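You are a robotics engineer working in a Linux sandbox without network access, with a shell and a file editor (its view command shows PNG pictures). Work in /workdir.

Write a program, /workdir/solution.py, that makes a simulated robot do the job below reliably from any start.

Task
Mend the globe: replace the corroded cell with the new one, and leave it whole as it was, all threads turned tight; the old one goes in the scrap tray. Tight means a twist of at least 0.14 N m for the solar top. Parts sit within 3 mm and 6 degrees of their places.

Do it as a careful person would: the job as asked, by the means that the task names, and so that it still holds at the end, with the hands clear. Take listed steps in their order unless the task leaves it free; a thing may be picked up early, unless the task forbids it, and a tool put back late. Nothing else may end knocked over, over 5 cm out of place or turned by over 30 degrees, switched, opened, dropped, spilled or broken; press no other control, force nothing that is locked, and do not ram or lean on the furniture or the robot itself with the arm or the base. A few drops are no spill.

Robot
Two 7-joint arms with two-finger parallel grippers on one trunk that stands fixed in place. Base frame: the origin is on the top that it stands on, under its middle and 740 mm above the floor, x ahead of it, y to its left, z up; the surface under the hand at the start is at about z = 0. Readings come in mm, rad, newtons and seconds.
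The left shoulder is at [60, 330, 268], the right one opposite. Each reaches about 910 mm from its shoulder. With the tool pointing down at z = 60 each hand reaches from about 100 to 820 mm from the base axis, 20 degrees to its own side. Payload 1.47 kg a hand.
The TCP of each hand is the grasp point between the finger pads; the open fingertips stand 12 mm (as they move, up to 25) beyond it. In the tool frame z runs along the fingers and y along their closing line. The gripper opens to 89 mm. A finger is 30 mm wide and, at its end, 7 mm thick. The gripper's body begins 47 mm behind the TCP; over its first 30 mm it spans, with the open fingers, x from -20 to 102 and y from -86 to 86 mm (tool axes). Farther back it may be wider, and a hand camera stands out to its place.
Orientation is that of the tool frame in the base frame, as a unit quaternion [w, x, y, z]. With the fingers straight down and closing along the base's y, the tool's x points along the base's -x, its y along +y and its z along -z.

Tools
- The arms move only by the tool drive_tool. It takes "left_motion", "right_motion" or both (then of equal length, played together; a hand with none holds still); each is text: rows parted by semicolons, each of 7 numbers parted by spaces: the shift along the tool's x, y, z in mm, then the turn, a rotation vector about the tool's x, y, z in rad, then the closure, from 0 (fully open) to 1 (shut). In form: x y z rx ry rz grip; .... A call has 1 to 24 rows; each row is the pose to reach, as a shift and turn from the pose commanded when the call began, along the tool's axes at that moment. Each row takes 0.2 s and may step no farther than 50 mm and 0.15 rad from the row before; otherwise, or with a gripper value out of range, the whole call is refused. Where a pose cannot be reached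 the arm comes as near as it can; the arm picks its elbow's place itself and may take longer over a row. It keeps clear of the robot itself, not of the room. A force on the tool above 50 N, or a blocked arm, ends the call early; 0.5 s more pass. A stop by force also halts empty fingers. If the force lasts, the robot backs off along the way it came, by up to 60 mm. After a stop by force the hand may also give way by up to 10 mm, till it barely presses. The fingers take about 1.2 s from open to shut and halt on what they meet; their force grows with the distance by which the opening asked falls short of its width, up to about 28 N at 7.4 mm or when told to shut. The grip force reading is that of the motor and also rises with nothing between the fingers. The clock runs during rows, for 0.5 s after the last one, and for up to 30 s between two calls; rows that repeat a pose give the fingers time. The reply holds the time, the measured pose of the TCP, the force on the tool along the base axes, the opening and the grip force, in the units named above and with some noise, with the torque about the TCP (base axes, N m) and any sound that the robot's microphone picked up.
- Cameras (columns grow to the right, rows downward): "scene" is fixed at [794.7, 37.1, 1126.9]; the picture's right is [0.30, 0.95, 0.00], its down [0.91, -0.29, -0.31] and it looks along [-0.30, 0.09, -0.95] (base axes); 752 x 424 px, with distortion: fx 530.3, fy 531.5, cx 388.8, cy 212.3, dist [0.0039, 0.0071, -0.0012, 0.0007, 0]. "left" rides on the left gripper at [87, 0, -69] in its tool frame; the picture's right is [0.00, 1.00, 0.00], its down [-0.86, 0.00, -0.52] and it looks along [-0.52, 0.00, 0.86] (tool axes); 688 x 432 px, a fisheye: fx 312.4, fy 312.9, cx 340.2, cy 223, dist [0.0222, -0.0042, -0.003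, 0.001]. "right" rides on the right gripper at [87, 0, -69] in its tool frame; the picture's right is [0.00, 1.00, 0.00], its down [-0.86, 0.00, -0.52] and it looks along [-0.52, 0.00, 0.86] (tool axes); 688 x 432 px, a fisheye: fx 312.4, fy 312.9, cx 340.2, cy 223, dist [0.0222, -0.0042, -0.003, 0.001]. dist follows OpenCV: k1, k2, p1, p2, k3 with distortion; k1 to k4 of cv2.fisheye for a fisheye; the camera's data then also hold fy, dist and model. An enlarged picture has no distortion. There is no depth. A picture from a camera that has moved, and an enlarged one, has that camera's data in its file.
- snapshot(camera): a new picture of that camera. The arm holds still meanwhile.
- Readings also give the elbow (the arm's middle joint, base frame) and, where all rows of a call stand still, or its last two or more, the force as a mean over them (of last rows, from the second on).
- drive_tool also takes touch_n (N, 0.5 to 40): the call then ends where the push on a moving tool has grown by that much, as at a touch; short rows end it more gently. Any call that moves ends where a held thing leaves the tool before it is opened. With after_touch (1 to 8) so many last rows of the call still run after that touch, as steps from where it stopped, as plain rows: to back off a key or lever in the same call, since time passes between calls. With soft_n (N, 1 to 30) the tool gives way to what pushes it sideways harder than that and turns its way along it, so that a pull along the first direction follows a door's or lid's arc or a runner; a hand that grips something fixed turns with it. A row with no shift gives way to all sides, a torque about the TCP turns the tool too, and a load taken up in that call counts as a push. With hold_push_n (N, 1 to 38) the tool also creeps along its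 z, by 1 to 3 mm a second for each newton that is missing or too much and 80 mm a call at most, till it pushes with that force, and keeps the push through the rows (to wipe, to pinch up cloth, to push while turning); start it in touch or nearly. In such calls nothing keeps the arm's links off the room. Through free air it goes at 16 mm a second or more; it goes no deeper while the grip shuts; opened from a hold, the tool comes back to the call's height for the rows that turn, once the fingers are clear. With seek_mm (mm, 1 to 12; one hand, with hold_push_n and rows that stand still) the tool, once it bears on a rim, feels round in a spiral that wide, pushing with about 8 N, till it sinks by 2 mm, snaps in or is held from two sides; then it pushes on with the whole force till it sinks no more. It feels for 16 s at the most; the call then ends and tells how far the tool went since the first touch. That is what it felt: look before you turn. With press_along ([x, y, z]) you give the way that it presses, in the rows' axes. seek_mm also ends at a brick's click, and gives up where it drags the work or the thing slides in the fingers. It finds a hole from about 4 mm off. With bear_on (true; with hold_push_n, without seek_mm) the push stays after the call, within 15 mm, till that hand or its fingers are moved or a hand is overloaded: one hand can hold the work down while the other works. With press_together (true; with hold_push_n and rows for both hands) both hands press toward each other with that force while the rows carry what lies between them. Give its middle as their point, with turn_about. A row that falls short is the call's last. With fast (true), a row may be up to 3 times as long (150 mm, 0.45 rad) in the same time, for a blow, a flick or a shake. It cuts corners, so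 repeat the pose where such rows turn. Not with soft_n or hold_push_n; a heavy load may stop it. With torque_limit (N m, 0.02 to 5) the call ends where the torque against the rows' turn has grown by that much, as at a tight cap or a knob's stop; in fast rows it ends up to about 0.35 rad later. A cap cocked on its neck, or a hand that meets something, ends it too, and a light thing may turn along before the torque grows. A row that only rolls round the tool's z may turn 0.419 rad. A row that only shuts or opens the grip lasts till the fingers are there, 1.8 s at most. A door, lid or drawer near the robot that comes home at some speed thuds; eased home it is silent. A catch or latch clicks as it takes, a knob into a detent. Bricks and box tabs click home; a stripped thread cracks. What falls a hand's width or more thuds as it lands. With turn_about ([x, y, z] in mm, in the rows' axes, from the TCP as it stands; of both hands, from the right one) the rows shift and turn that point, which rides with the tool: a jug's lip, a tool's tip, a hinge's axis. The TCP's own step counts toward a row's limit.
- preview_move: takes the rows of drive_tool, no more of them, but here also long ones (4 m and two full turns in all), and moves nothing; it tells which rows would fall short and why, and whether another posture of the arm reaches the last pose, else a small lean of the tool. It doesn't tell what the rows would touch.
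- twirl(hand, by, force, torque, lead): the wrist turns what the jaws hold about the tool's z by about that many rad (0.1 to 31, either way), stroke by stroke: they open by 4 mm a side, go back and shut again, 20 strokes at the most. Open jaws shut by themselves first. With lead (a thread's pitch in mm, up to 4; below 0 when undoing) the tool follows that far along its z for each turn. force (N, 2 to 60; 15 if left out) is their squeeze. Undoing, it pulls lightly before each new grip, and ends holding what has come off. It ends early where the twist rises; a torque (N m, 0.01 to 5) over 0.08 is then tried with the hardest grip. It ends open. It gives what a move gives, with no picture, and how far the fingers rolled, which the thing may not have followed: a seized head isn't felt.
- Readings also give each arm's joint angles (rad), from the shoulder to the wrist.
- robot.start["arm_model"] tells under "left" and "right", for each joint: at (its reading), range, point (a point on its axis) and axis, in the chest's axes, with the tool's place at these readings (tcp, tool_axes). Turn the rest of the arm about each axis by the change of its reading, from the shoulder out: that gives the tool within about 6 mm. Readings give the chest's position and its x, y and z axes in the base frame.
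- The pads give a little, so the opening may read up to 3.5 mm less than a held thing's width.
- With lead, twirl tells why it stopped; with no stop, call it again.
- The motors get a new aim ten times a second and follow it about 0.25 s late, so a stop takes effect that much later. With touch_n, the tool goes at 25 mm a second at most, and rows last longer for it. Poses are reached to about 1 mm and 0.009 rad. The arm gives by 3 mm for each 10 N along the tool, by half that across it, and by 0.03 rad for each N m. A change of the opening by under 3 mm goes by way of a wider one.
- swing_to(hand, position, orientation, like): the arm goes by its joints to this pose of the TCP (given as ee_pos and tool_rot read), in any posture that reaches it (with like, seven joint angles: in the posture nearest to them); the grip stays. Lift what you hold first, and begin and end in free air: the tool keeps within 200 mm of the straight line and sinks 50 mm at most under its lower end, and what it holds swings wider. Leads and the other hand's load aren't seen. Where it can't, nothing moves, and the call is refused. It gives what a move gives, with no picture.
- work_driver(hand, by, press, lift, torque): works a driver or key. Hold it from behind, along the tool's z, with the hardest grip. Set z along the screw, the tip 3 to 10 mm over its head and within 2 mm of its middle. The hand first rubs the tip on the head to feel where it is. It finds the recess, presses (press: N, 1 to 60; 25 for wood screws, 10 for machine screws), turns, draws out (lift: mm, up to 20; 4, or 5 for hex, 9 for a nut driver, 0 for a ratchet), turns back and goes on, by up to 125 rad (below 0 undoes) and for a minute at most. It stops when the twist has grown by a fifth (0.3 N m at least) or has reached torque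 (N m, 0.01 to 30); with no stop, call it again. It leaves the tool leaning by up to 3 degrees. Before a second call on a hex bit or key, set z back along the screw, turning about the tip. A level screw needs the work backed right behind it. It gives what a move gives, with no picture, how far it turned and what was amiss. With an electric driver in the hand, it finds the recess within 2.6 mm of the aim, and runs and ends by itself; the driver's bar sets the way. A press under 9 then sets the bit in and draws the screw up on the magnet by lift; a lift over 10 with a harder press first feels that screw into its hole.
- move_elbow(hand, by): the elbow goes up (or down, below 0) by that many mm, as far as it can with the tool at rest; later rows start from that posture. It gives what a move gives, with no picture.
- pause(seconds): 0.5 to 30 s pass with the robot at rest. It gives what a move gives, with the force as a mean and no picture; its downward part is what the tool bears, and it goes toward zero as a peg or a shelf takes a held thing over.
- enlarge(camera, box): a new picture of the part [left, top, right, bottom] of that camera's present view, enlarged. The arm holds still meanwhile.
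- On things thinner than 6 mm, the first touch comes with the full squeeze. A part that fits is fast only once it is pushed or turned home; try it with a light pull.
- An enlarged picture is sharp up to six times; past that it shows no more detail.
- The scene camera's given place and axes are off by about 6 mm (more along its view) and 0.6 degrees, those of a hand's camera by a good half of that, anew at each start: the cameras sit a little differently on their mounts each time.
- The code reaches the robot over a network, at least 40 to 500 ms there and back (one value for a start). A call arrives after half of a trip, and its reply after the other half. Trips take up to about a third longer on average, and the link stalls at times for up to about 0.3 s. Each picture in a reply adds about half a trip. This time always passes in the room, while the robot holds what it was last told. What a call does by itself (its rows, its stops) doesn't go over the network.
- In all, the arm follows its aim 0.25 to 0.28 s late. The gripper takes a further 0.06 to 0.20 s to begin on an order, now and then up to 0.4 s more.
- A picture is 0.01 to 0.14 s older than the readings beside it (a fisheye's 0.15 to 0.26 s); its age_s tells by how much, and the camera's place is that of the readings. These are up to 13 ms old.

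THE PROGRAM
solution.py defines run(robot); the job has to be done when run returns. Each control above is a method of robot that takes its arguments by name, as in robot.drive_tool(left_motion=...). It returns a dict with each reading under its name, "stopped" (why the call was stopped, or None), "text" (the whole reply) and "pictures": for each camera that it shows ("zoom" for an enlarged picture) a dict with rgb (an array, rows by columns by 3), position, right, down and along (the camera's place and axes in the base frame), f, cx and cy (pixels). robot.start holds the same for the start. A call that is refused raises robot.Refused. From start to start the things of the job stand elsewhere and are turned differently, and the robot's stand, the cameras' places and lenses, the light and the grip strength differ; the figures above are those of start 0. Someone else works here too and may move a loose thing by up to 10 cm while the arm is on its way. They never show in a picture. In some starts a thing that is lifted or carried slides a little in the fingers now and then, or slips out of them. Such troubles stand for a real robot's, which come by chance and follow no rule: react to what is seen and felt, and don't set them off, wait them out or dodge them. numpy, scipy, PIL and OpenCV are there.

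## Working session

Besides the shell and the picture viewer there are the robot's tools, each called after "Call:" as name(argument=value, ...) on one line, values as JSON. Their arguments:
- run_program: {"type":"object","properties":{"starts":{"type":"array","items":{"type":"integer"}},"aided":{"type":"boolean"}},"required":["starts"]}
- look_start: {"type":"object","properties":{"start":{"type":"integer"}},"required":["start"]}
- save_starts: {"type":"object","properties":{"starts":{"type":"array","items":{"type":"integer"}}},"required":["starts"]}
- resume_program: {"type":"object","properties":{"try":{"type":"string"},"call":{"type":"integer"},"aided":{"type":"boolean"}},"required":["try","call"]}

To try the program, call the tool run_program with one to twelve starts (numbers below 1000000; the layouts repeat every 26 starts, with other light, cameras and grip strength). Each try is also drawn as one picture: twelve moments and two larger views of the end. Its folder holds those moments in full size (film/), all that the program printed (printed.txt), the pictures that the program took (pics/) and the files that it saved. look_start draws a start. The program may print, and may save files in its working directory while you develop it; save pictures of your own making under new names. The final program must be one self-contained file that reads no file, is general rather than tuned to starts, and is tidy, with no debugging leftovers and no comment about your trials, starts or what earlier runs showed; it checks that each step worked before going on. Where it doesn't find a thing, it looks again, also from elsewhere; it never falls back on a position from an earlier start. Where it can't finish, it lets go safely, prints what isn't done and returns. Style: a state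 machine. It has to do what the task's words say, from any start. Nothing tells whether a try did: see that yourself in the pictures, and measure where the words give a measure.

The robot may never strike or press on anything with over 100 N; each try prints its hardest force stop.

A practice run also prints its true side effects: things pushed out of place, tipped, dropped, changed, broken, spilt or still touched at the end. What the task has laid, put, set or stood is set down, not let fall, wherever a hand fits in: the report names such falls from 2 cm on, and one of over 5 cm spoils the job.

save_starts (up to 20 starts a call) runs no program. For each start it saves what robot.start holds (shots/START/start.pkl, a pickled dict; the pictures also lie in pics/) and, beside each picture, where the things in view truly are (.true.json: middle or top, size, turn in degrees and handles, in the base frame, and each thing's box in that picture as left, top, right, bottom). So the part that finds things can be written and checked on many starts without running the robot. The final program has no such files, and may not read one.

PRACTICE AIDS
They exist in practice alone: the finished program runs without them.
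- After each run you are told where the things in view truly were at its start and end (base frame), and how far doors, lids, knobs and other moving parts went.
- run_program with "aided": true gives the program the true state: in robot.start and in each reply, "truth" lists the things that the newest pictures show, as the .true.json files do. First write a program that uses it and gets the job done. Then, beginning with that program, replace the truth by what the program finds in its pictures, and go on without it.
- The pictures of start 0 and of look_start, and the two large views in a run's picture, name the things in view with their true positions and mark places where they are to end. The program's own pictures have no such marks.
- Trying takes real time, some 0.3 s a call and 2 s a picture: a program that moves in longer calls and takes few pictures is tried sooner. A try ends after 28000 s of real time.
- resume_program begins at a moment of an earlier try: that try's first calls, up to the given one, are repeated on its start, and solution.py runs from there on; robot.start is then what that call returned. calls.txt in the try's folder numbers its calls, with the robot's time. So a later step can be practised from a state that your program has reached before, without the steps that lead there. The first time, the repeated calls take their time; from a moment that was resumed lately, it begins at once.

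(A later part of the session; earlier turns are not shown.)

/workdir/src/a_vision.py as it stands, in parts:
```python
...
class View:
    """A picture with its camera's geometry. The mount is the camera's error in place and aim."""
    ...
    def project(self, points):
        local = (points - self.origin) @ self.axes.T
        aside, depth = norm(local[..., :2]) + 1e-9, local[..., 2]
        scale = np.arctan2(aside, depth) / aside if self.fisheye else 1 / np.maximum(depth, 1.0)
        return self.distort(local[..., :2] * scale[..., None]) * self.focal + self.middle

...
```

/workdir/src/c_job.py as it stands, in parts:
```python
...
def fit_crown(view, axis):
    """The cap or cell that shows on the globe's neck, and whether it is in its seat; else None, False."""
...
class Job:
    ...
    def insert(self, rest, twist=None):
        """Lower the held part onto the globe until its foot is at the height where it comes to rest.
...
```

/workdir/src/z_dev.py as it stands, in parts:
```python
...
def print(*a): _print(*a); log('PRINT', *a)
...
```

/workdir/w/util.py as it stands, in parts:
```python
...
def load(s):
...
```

View /workdir/w/necks_056.png

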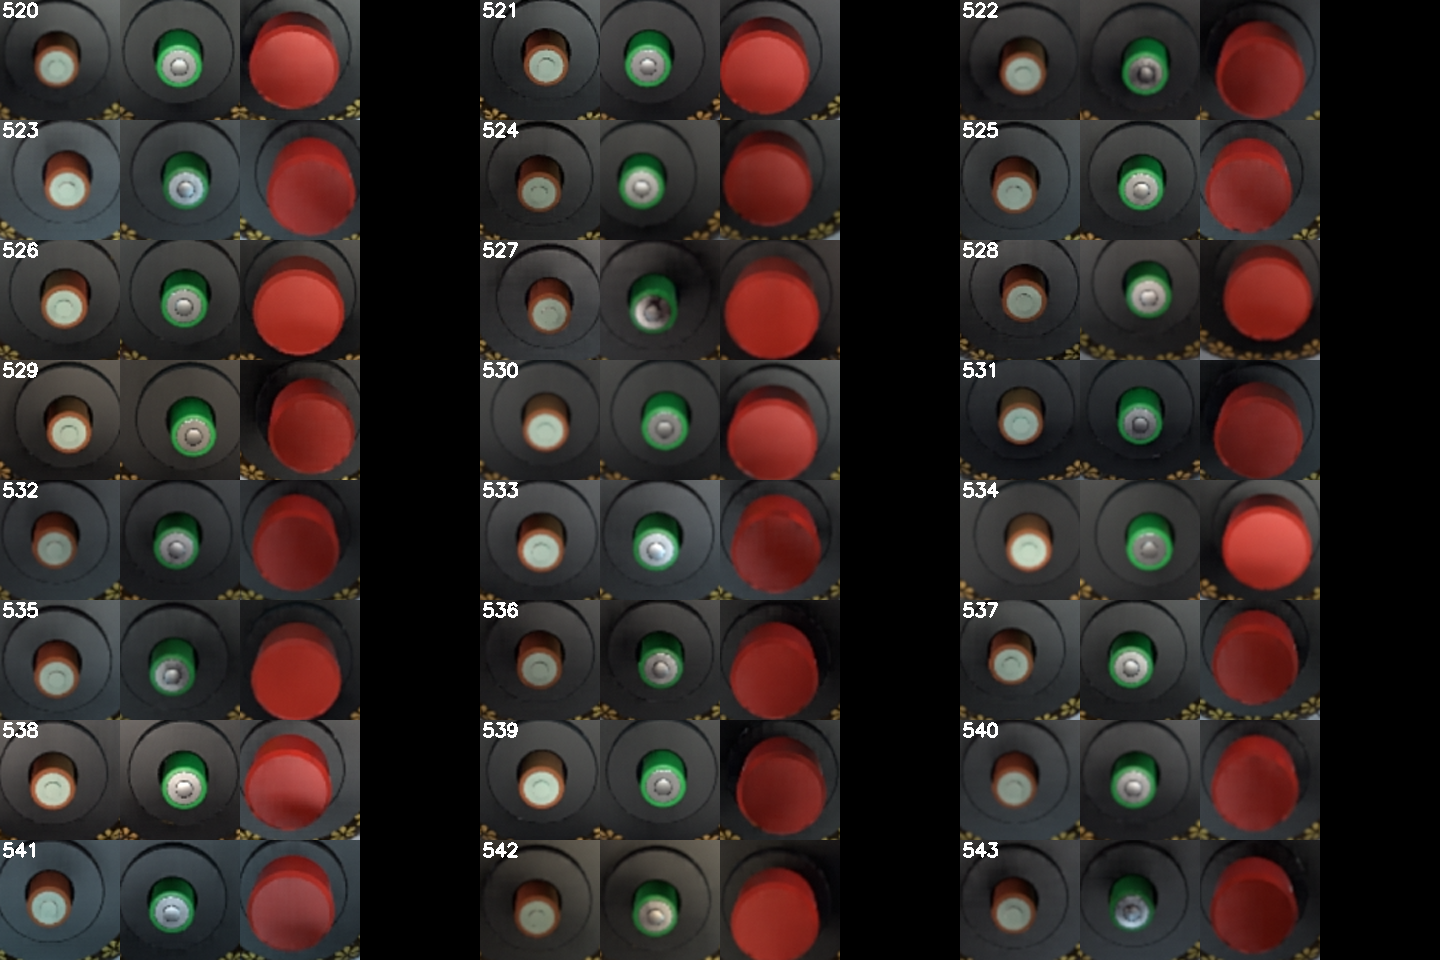

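Call:
run_program(starts=[544,545,71003,82417,93561,104729,215883,326941,438007,549133,660251,771389])

```text
start 544: the program ran to its end; ended at 502 s after 334 calls; force stops 0; side effects: none; picture: runs/057_start544/film.png
truly, at the start (base frame, mm): globe lantern middle [486.0, 16.0, 72.0], turned -11.0 degrees; new cell middle [705.0, -102.0, 33.0], turned -8.0 degrees; solar top middle [486.0, 16.0, 156.0], turned -11.0 degrees; scrap tray top [276.0, -88.0, 4.0], turned 1.0 degrees; scrap tray middle [276.0, -88.0, 14.0], turned 1.0 degrees
truly, at the end (base frame, mm): globe lantern middle [485.0, 18.0, 72.0], turned -14.0 degrees; new cell middle [486.0, 18.0, 139.0], turned -7.0 degrees; contact cap middle [485.0, 18.0, 157.0], turned -44.0 degrees; solar top middle [485.0, 18.0, 156.0], turned -24.0 degrees; corroded cell middle [277.0, -86.0, 29.0], turned -45.0 degrees; scrap tray top [276.0, -88.0, 4.0], turned 1.0 degrees
The globe is mended: new cell in, cap clicked home, top tight, old cell in the tray.

start 545: the program ran to its end; ended at 512 s after 347 calls; force stops 0; side effects: none; picture: runs/057_start545/film.png
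truly, at the start (base frame, mm): globe lantern middle [246.0, 41.0, 72.0], turned 58.0 degrees; new cell middle [386.0, 193.0, 33.0], turned 39.0 degrees; solar top middle [246.0, 41.0, 156.0], turned 58.0 degrees; scrap tray top [84.0, -124.0, 4.0], turned 19.0 degrees; cell board middle [387.0, 231.0, 12.0], turned 40.0 degrees; globe lantern leaflet middle [336.0, 478.0, 133.0], turned 41.0 degrees
truly, at the end (base frame, mm): globe lantern middle [249.0, 44.0, 72.0], turned 56.0 degrees; new cell middle [249.0, 44.0, 139.0], turned 35.0 degrees; solar top middle [249.0, 44.0, 156.0], turned 9.0 degrees; corroded cell middle [84.0, -126.0, 29.0], turned 57.0 degrees; scrap tray top [84.0, -124.0, 4.0], turned 19.0 degrees; globe lantern leaflet middle [336.0, 478.0, 133.0], turned 41.0 degrees; cell board middle [387.0, 231.0, 12.0], turned 40.0 degrees
The globe is mended: new cell in, cap clicked home, top tight, old cell in the tray.

start 71003: the program ran to its end; ended at 465 s after 312 calls; force stops 0; side effects: none; picture: runs/057_start71003/film.png
truly, at the start (base frame, mm): globe lantern middle [328.0, 92.0, 72.0], turned 26.0 degrees; new cell middle [527.0, 142.0, 25.0], turned 173.0 degrees; solar top middle [328.0, 92.0, 156.0], turned 26.0 degrees; scrap tray top [108.0, -95.0, 4.0], turned 48.0 degrees; cell board middle [456.0, 215.0, 12.0], turned 54.0 degrees; globe lantern leaflet middle [339.0, 475.0, 133.0], turned 56.0 degrees
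truly, at the end (base frame, mm): globe lantern middle [329.0, 93.0, 72.0], turned 25.0 degrees; new cell middle [329.0, 93.0, 139.0], turned -90.0 degrees; solar top middle [329.0, 93.0, 156.0], turned -83.0 degrees; corroded cell middle [109.0, -96.0, 29.0], turned 33.0 degrees; scrap tray top [108.0, -95.0, 4.0], turned 48.0 degrees; globe lantern leaflet middle [339.0, 475.0, 133.0], turned 56.0 degrees
The globe is mended: new cell in, cap clicked home, top tight, old cell in the tray.

start 82417: the program ran to its end; ended at 471 s after 333 calls; force stops 0; side effects: none; picture: runs/057_start82417/film.png
truly, at the start (base frame, mm): globe lantern middle [328.0, 92.0, 72.0], turned 26.0 degrees; new cell middle [527.0, 142.0, 25.0], turned 173.0 degrees; solar top middle [328.0, 92.0, 156.0], turned 26.0 degrees; scrap tray top [108.0, -95.0, 4.0], turned 48.0 degrees; globe lantern leaflet middle [339.0, 475.0, 133.0], turned 56.0 degrees; cell board middle [456.0, 215.0, 12.0], turned 54.0 degrees
truly, at the end (base frame, mm): globe lantern middle [328.0, 93.0, 72.0], turned 25.0 degrees; new cell middle [328.0, 93.0, 139.0], turned -179.0 degrees; solar top middle [328.0, 93.0, 156.0], turned -65.0 degrees; corroded cell middle [109.0, -97.0, 29.0], turned 47.0 degrees; scrap tray top [108.0, -95.0, 4.0], turned 48.0 degrees; globe lantern leaflet middle [339.0, 475.0, 133.0], turned 56.0 degrees; cell board middle [456.0, 215.0, 12.0], turned 54.0 degrees
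The globe is mended: new cell in, cap clicked home, top tight, old cell in the tray.

start 93561: the program ran to its end; ended at 501 s after 349 calls; force stops 0; side effects: none; picture: runs/057_start93561/film.png
truly, at the start (base frame, mm): globe lantern middle [317.0, 28.0, 72.0], turned 32.0 degrees; new cell middle [189.0, 117.0, 25.0], turned 33.0 degrees; solar top middle [317.0, 28.0, 156.0], turned 32.0 degrees; scrap tray top [137.0, -38.0, 4.0], turned 46.0 degrees; cell board middle [491.0, 260.0, 12.0], turned 26.0 degrees; globe lantern leaflet middle [380.0, 481.0, 133.0], turned 48.0 degrees; scrap tray middle [137.0, -38.0, 14.0], turned 46.0 degrees
truly, at the end (base frame, mm): globe lantern middle [317.0, 28.0, 72.0], turned 31.0 degrees; new cell middle [317.0, 28.0, 139.0], turned 160.0 degrees; contact cap middle [317.0, 28.0, 158.0], turned 8.0 degrees; solar top middle [317.0, 28.0, 156.0], turned -40.0 degrees; corroded cell middle [137.0, -35.0, 29.0], turned 38.0 degrees; scrap tray top [137.0, -38.0, 4.0], turned 46.0 degrees; globe lantern leaflet middle [380.0, 481.0, 133.0], turned 48.0 degrees; cell board middle [491.0, 260.0, 12.0], turned 26.0 degrees
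The globe is mended: new cell in, cap clicked home, top tight, old cell in the tray.

start 104729: the program ran to its end; ended at 633 s after 396 calls; force stops 0; side effects: none; picture: runs/057_start104729/film.png
truly, at the start (base frame, mm): globe lantern middle [256.0, 100.0, 72.0], turned 70.0 degrees; new cell middle [358.0, 215.0, 25.0], turned -3.0 degrees; solar top middle [256.0, 100.0, 156.0], turned 70.0 degrees; scrap tray top [143.0, -63.0, 4.0], turned 60.0 degrees; globe lantern leaflet middle [322.0, 526.0, 133.0], turned 59.0 degrees; scrap tray middle [143.0, -63.0, 14.0], turned 60.0 degrees; cell board middle [471.0, 239.0, 12.0], turned 32.0 degrees
truly, at the end (base frame, mm): globe lantern middle [257.0, 100.0, 72.0], turned 70.0 degrees; solar top middle [257.0, 100.0, 156.0], turned -36.0 degrees; corroded cell middle [143.0, -64.0, 29.0], turned 57.0 degrees; scrap tray top [143.0, -63.0, 4.0], turned 60.0 degrees; globe lantern leaflet middle [322.0, 526.0, 133.0], turned 59.0 degrees; cell board middle [471.0, 239.0, 12.0], turned 32.0 degrees
put_in_new_cell: the left arm did not get where it was sent
put_in_new_cell: the new cell is nowhere to be seen
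The globe is mended: new cell in, cap clicked home, top tight, old cell in the tray.

start 215883: the program ran to its end; ended at 487 s after 328 calls; force stops 0; side effects: none; picture: runs/057_start215883/film.png
truly, at the start (base frame, mm): globe lantern middle [359.0, 51.0, 72.0], turned 21.0 degrees; new cell middle [403.0, 214.0, 25.0], turned 83.0 degrees; solar top middle [359.0, 51.0, 156.0], turned 21.0 degrees; scrap tray top [171.0, -63.0, 4.0], turned 50.0 degrees; scrap tray middle [171.0, -63.0, 14.0], turned 50.0 degrees; globe lantern leaflet middle [384.0, 474.0, 133.0], turned 46.0 degrees
truly, at the end (base frame, mm): globe lantern middle [359.0, 52.0, 72.0], turned 21.0 degrees; new cell middle [359.0, 52.0, 139.0], turned 104.0 degrees; solar top middle [359.0, 52.0, 156.0], turned 0.0 degrees; corroded cell middle [171.0, -63.0, 29.0], turned 26.0 degrees; scrap tray top [171.0, -63.0, 4.0], turned 50.0 degrees; globe lantern leaflet middle [384.0, 474.0, 133.0], turned 46.0 degrees
scrap_old_cell: the corroded cell slipped out of the hand
The globe is mended: new cell in, cap clicked home, top tight, old cell in the tray.

start 326941: the program ran to its end; ended at 597 s after 318 calls; force stops 0; side effects: none; picture: runs/057_start326941/film.png
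truly, at the start (base frame, mm): globe lantern middle [267.0, -1.0, 72.0], turned 68.0 degrees; new cell middle [441.0, 143.0, 33.0], turned 131.0 degrees; solar top middle [267.0, -1.0, 156.0], turned 68.0 degrees; scrap tray top [99.0, -114.0, 4.0], turned 34.0 degrees; cell board middle [398.0, 162.0, 12.0], turned 44.0 degrees; globe lantern leaflet middle [369.0, 409.0, 133.0], turned 38.0 degrees
truly, at the end (base frame, mm): globe lantern middle [267.0, 0.0, 72.0], turned 69.0 degrees; new cell middle [267.0, 0.0, 139.0], turned -162.0 degrees; solar top middle [267.0, 0.0, 156.0], turned 21.0 degrees; corroded cell middle [97.0, -114.0, 29.0], turned 49.0 degrees; scrap tray top [99.0, -114.0, 4.0], turned 34.0 degrees; globe lantern leaflet middle [369.0, 409.0, 133.0], turned 38.0 degrees
The globe is mended: new cell in, cap clicked home, top tight, old cell in the tray.

start 438007: the program ran to its end; ended at 623 s after 404 calls; force stops 0; side effects: none; picture: runs/057_start438007/film.png
truly, at the start (base frame, mm): globe lantern middle [486.0, 36.0, 72.0], turned 30.0 degrees; new cell middle [429.0, 194.0, 25.0], turned -138.0 degrees; solar top middle [486.0, 36.0, 156.0], turned 30.0 degrees; scrap tray top [254.0, -57.0, 4.0], turned 19.0 degrees; scrap tray middle [254.0, -57.0, 14.0], turned 19.0 degrees
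truly, at the end (base frame, mm): globe lantern middle [487.0, 36.0, 72.0], turned 30.0 degrees; solar top middle [487.0, 36.0, 156.0], turned 10.0 degrees; corroded cell middle [254.0, -56.0, 29.0], turned 2.0 degrees; scrap tray top [254.0, -57.0, 4.0], turned 19.0 degrees; globe lantern leaflet middle [506.0, 508.0, 133.0], turned 31.0 degrees
put_in_new_cell: the new cell slipped out of the hand
The globe is mended: new cell in, cap clicked home, top tight, old cell in the tray.

start 549133: the program ran to its end; ended at 531 s after 359 calls; force stops 0; side effects: none; picture: runs/057_start549133/film.png
truly, at the start (base frame, mm): globe lantern middle [317.0, 28.0, 72.0], turned 32.0 degrees; new cell middle [189.0, 117.0, 25.0], turned 33.0 degrees; solar top middle [317.0, 28.0, 156.0], turned 32.0 degrees; scrap tray top [137.0, -38.0, 4.0], turned 46.0 degrees; globe lantern leaflet middle [380.0, 481.0, 133.0], turned 48.0 degrees; cell board middle [491.0, 260.0, 12.0], turned 26.0 degrees; scrap tray middle [137.0, -38.0, 14.0], turned 46.0 degrees
truly, at the end (base frame, mm): globe lantern middle [320.0, 29.0, 72.0], turned 27.0 degrees; contact cap middle [320.0, 29.0, 157.0], turned -62.0 degrees; solar top middle [320.0, 29.0, 156.0], turned -47.0 degrees; corroded cell middle [137.0, -37.0, 29.0], turned 51.0 degrees; scrap tray top [137.0, -38.0, 4.0], turned 46.0 degrees; globe lantern leaflet middle [380.0, 481.0, 133.0], turned 48.0 degrees; cell board middle [491.0, 260.0, 12.0], turned 26.0 degrees
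The globe is mended: new cell in, cap clicked home, top tight, old cell in the tray.

start 660251: the program ran to its end; ended at 563 s after 343 calls; force stops 0; side effects: none; picture: runs/057_start660251/film.png
truly, at the start (base frame, mm): globe lantern middle [245.0, -48.0, 72.0], turned -43.0 degrees; new cell middle [228.0, -190.0, 25.0], turned 167.0 degrees; solar top middle [245.0, -48.0, 156.0], turned -43.0 degrees; scrap tray top [181.0, 169.0, 4.0], turned -107.0 degrees; globe lantern leaflet middle [442.0, -434.0, 133.0], turned -88.0 degrees; cell board middle [201.0, -343.0, 12.0], turned -74.0 degrees
truly, at the end (base frame, mm): globe lantern middle [246.0, -48.0, 72.0], turned -42.0 degrees; new cell middle [246.0, -49.0, 139.0], turned -57.0 degrees; contact cap middle [246.0, -48.0, 157.0], turned -22.0 degrees; solar top middle [246.0, -48.0, 156.0], turned -24.0 degrees; corroded cell middle [182.0, 166.0, 29.0], turned -60.0 degrees; scrap tray top [181.0, 169.0, 4.0], turned -107.0 degrees; globe lantern leaflet middle [442.0, -434.0, 133.0], turned -88.0 degrees; cell board middle [201.0, -343.0, 12.0], turned -74.0 degrees
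The globe is mended: new cell in, cap clicked home, top tight, old cell in the tray.

start 771389: the program ran to its end; ended at 469 s after 330 calls; force stops 0; side effects: none; picture: runs/057_start771389/film.png
truly, at the start (base frame, mm): globe lantern middle [508.0, -190.0, 72.0], turned -36.0 degrees; new cell middle [561.0, -28.0, 25.0], turned -180.0 degrees; solar top middle [508.0, -190.0, 156.0], turned -36.0 degrees; scrap tray top [277.0, -27.0, 4.0], turned -33.0 degrees; scrap tray middle [277.0, -27.0, 14.0], turned -33.0 degrees
truly, at the end (base frame, mm): globe lantern middle [508.0, -191.0, 72.0], turned -37.0 degrees; solar top middle [508.0, -191.0, 156.0], turned -78.0 degrees; corroded cell middle [278.0, -28.0, 29.0], turned -13.0 degrees; scrap tray top [277.0, -27.0, 4.0], turned -33.0 degrees
The globe is mended: new cell in, cap clicked home, top tight, old cell in the tray.
```

```bash
cd /workdir && cat > w/necks3.py <<'E'
import sys, json, glob, cv2, numpy as np
sys.path.insert(0, '/workdir'); import solution as S
run = sys.argv[1]; G = eval(sys.argv[2])
tiles = []
for s, g in sorted(G.items()):
    d, = glob.glob(f'runs/{run}_start{s}'); last = {}
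    for f in sorted(glob.glob(d + '/pics/*t.json')):
        p = json.load(open(f)); p['position'] = np.array(p['position'])
        if np.hypot(*(p['position'][:2] - g)) > 90 or not 300 < p['position'][2] < 335: continue
        im = cv2.imread(f[:-4] + 'png'); p['rgb'] = im[:, :, ::-1]; v = S.View(p)
        c, ok = S.fit_crown(v, np.array([*g, 0.0]))
        x, y = v.project(np.array([*g, 152.0])).astype(int)
        if c: last[c.name] = cv2.resize(im[max(y - 45, 0):y + 45, x - 45:x + 45], (120, 120), interpolation=cv2.INTER_CUBIC)
    t = np.hstack([last.get(n, np.zeros((120, 120, 3), np.uint8)) for n in ('corroded cell', 'new cell', 'contact cap')])
    cv2.putText(t, str(s), (2, 16), 0, 0.6, (255, 255, 255), 2); tiles.append(t)
cv2.imwrite(f'w/necks_{run}.png', np.vstack([np.hstack(tiles[i:i + 3]) for i in range(0, len(tiles), 3)]))
E
python w/necks3.py 057 "{544:(486,17),545:(248,43),71003:(328,92),82417:(328,92),93561:(317,28),104729:(257,100),215883:(359,52),326941:(267,0),438007:(487,36),549133:(319,29),660251:(246,-48),771389:(508,-191)}"; grep -v -E "drive_tool$|pause$" runs/057_start104729/calls.txt | awk '{printf "%s:%s:%s ", $1,$2,$4}'; echo; ls runs/057_start104729/pics/*.png | xargs -n1 basename | tr '\n' ' '
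```

```text
4:14.1:snapshot 6:15.7:snapshot 8:17.2:snapshot 11:26.9:snapshot 14:33.3:snapshot 17:37.9:snapshot 20:41.5:snapshot 40:76.0:snapshot 55:98.4:snapshot 87:153.5:move_elbow 89:155.0:snapshot 91:161.7:move_elbow 93:163.2:snapshot 96:167.8:snapshot 99:173.6:snapshot 101:178.4:move_elbow 103:179.9:snapshot 106:185.5:snapshot 130:226.6:snapshot 134:237.8:snapshot 145:256.4:move_elbow 147:257.8:snapshot 155:270.0:snapshot 159:280.6:snapshot 168:293.4:snapshot 170:295.0:snapshot 171:295.4:snapshot 175:300.7:snapshot 176:301.1:snapshot 181:312.2:snapshot 182:312.5:snapshot 187:322.2:snapshot 188:322.5:snapshot 193:331.1:snapshot 194:331.4:snapshot 198:340.7:move_elbow 200:342.1:snapshot 201:342.4:snapshot 203:347.9:move_elbow 206:353.8:move_elbow 208:355.2:snapshot 209:355.5:snapshot 215:365.3:move_elbow 218:370.6:snapshot 220:372.3:snapshot 221:372.6:snapshot 225:377.9:snapshot 228:383.1:snapshot 239:402.2:move_elbow 241:403.6:snapshot 258:427.4:snapshot 262:434.6:snapshot 265:439.2:snapshot 277:458.8:snapshot 298:488.6:snapshot 302:495.8:snapshot 305:500.5:snapshot 319:523.9:snapshot 341:556.3:snapshot 361:584.2:snapshot 394:627.4:snapshot 396:632.9:move_elbow 
000_left.png 000_right.png 000_scene.png 006_scene.png 008_left.png 010_right.png 014_right.png 018_right.png 022_right.png 025_right.png 051_right.png 069_right.png 110_left.png 115_left.png 118_left.png 122_left.png 126_left.png 130_left.png 157_left.png 162_right.png 177_right.png 185_right.png 190_left.png 200_left.png 202_left.png 203_scene.png 207_left.png 208_scene.png 213_right.png 214_scene.png 219_left.png 220_scene.png 225_right.png 226_scene.png 232_left.png 233_scene.png 240_right.png 241_scene.png 250_left.png 252_left.png 253_scene.png 257_left.png 260_left.png 274_left.png 292_left.png 296_left.png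 299_left.png 312_left.png 334_left.png 339_left.png 342_left.png 357_left.png 380_left.png 401_left.png 435_left.png 
```

View /workdir/runs/057_start104729/film.png

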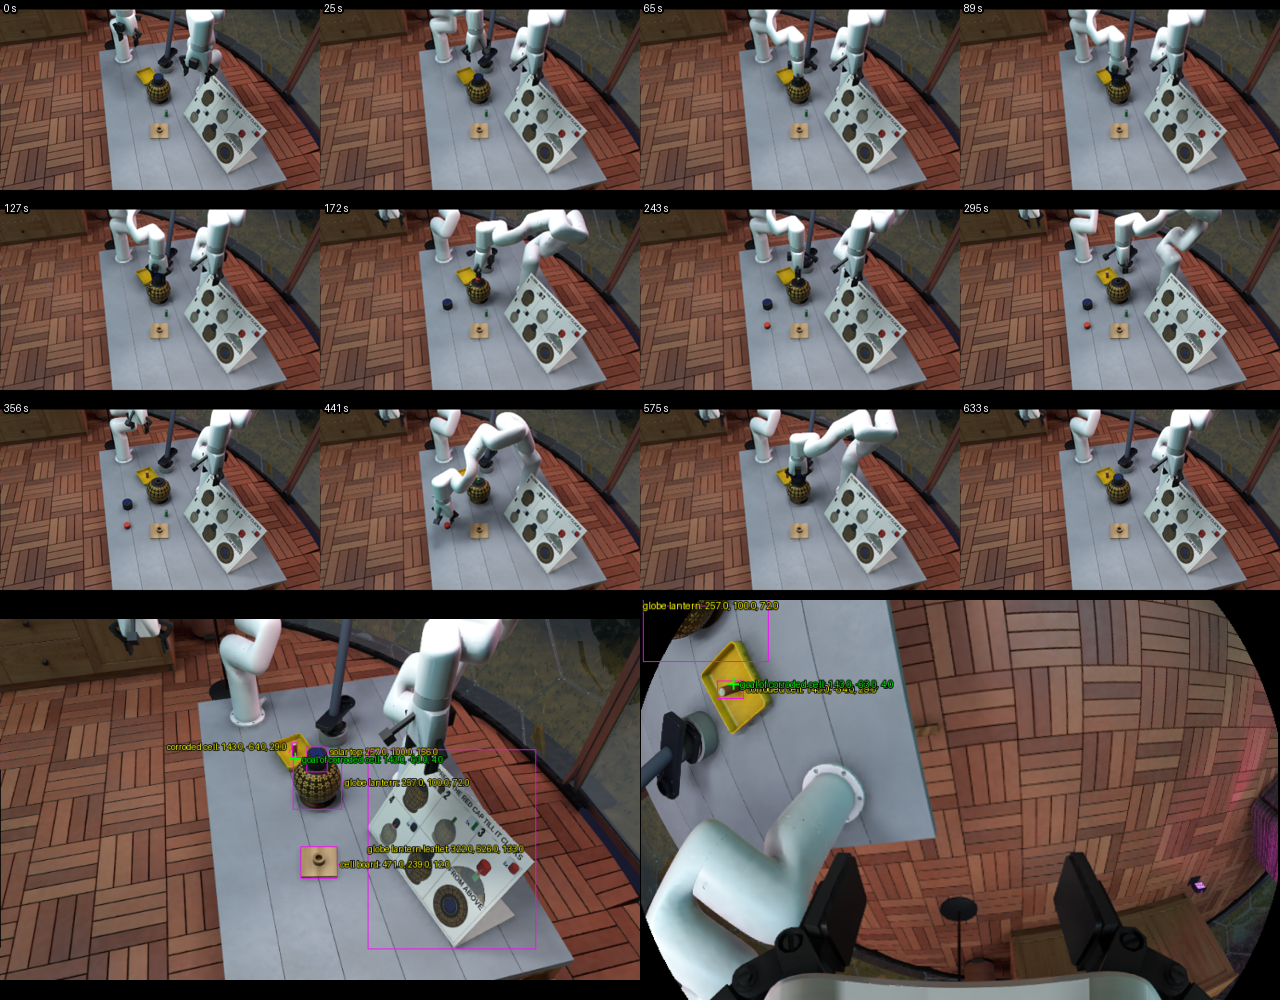

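View /workdir/runs/057_start438007/film.png

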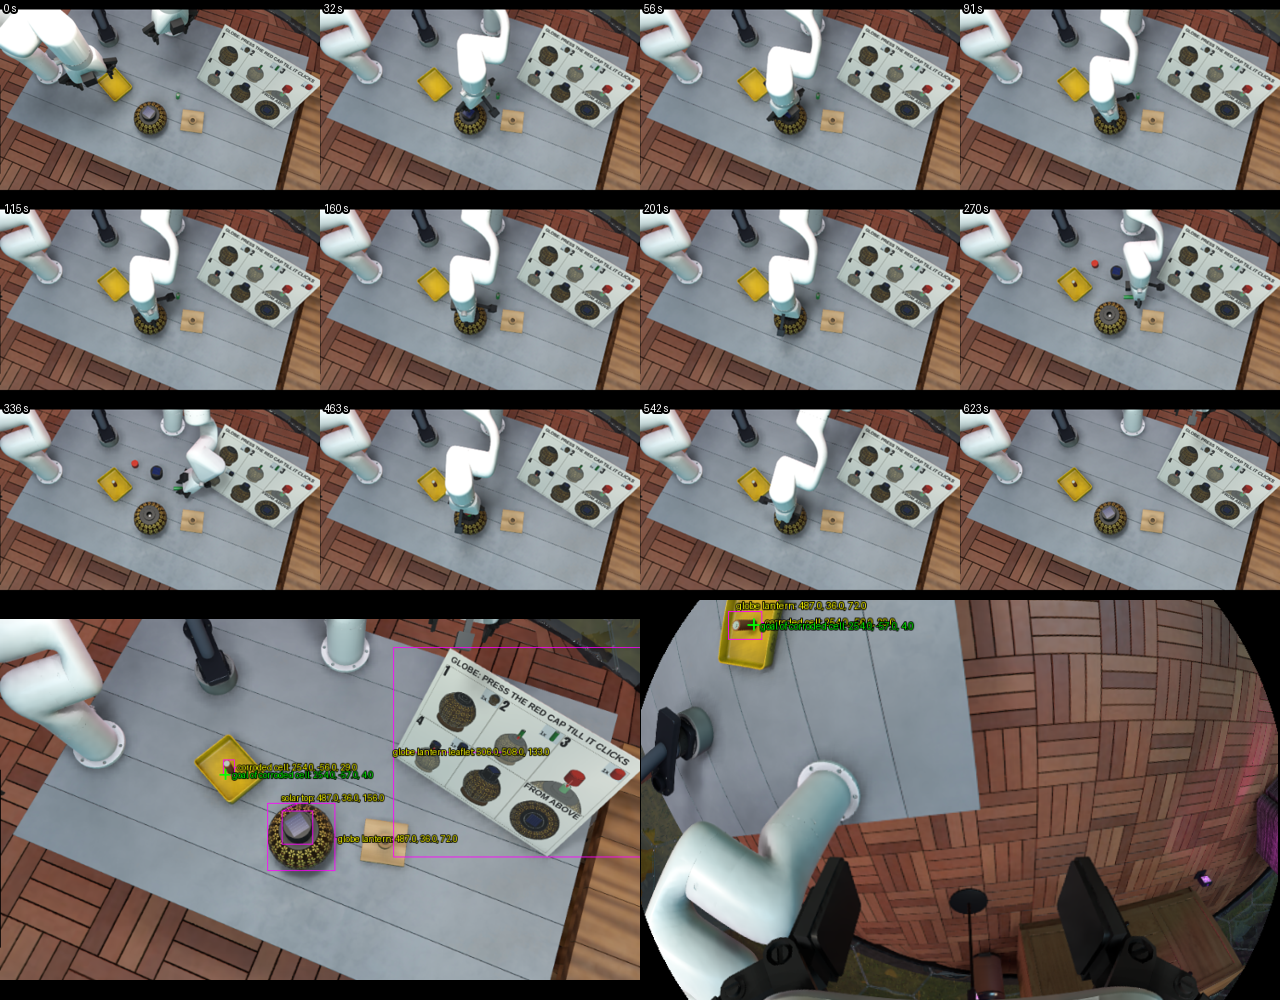

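```bash
cd /workdir && python - <<'E'
import cv2, numpy as np, json
d='runs/057_start104729/pics/'
n=['190_left','200_left','202_left','203_scene','207_left','213_right','219_left','225_right','232_left','240_right','250_left','252_left']
t=[]
for k in n:
    im=cv2.resize(cv2.imread(d+k+'.png'),(480,300)); cv2.putText(im,k,(4,20),0,0.7,(0,255,255),2); t.append(im)
    print(k, np.round(json.load(open(d+k+'.json')).get('position',[0])))
cv2.imwrite('w/m104729.png',np.vstack([np.hstack(t[i:i+3]) for i in range(0,12,3)]))
E
grep -n "^def \|^class \|    def " src/c_job.py | cut -c1-150
```

```text
190_left [297.  57. 320.]
200_left [303.  62. 320.]
202_left [303.  62. 320.]
203_scene [1123.  680. 1129.]
207_left [453.  -3. 437.]
213_right [453.   7. 437.]
219_left [626. 277. 438.]
225_right [ 624. -274.  439.]
232_left [244.  90. 440.]
240_right [238. -86. 438.]
250_left [296.  60. 315.]
252_left [296.  60. 315.]
5:def find_globe(bench, views):
16:        def share(layer, radius):
25:def find_box(bench, box, views):
27:    def shape(_, pose):
49:def spot_coloured(part, view):
59:def spot_dark(bench, view):
79:def spot_part(bench, part, view):
88:def fit_lie(part, outlines, place, tolerance):
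93:        def axis(p):
96:        def shape(_, p):
115:def patch_at(view, colour, expected, within):
124:def shows_panel(view, middle, normal):
131:def shows_underside(part, view, lie):
142:def fit_crown(view, axis):
145:        def shape(_, foot):
156:def fit_slide(hand, part, view):
161:    def shape(_, p):
187:class Job:
191:    def __init__(self, robot):
201:    def run(self):
218:    def survey(self):
239:    def inspect(self):
260:    def take_off_top(self):
277:    def pull_off_cap(self):
288:    def scrap_old_cell(self):
303:    def put_in_new_cell(self):
313:    def press_on_cap(self):
323:    def put_on_top(self):
331:    def finish(self):
337:    def recover(self):
352:    def give_up(self):
366:    def at_neck(self):
369:    def travel(self, goal, hand=None):
375:    def vantage(self, point, twist):
384:    def park(self, hand):
388:    def take_hand(self, first, then=None):
390:        def cost(hand):
405:    def pass_on_unless_reaching(self, point):
413:    def further_views(self):
424:    def locate_globe(self, view):
437:    def view_globe(self, twist=None):
455:    def view_tray(self):
469:    def calibrate(self):
490:    def note_boxes(self, views):
496:    def note_part(self, part, views):
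506:    def examine(self, part, place):
532:    def tell_ends(self, part, lie, view):
547:    def find(self, part, destination):
567:    def close_on(self, hold, point, pitch=0.0):
583:    def lift(self):
591:    def let_go(self):
596:    def fetch(self, part, destination):
608:    def pick_up(self, part, lie):
628:    def set_down(self, place):
639:    def set_aside(self):
642:    def take_from_globe(self, part, twist=None):
646:    def insert(self, rest, twist=None):
657:        def left():
673:    def press_until_click(self):
686:    def twist_range(self):
700:    def regrip_top(self, twist):
711:    def turn_back(self, twist):
720:    def comes_free(self):
731:    def screw_down(self):
760:def run(robot):
```

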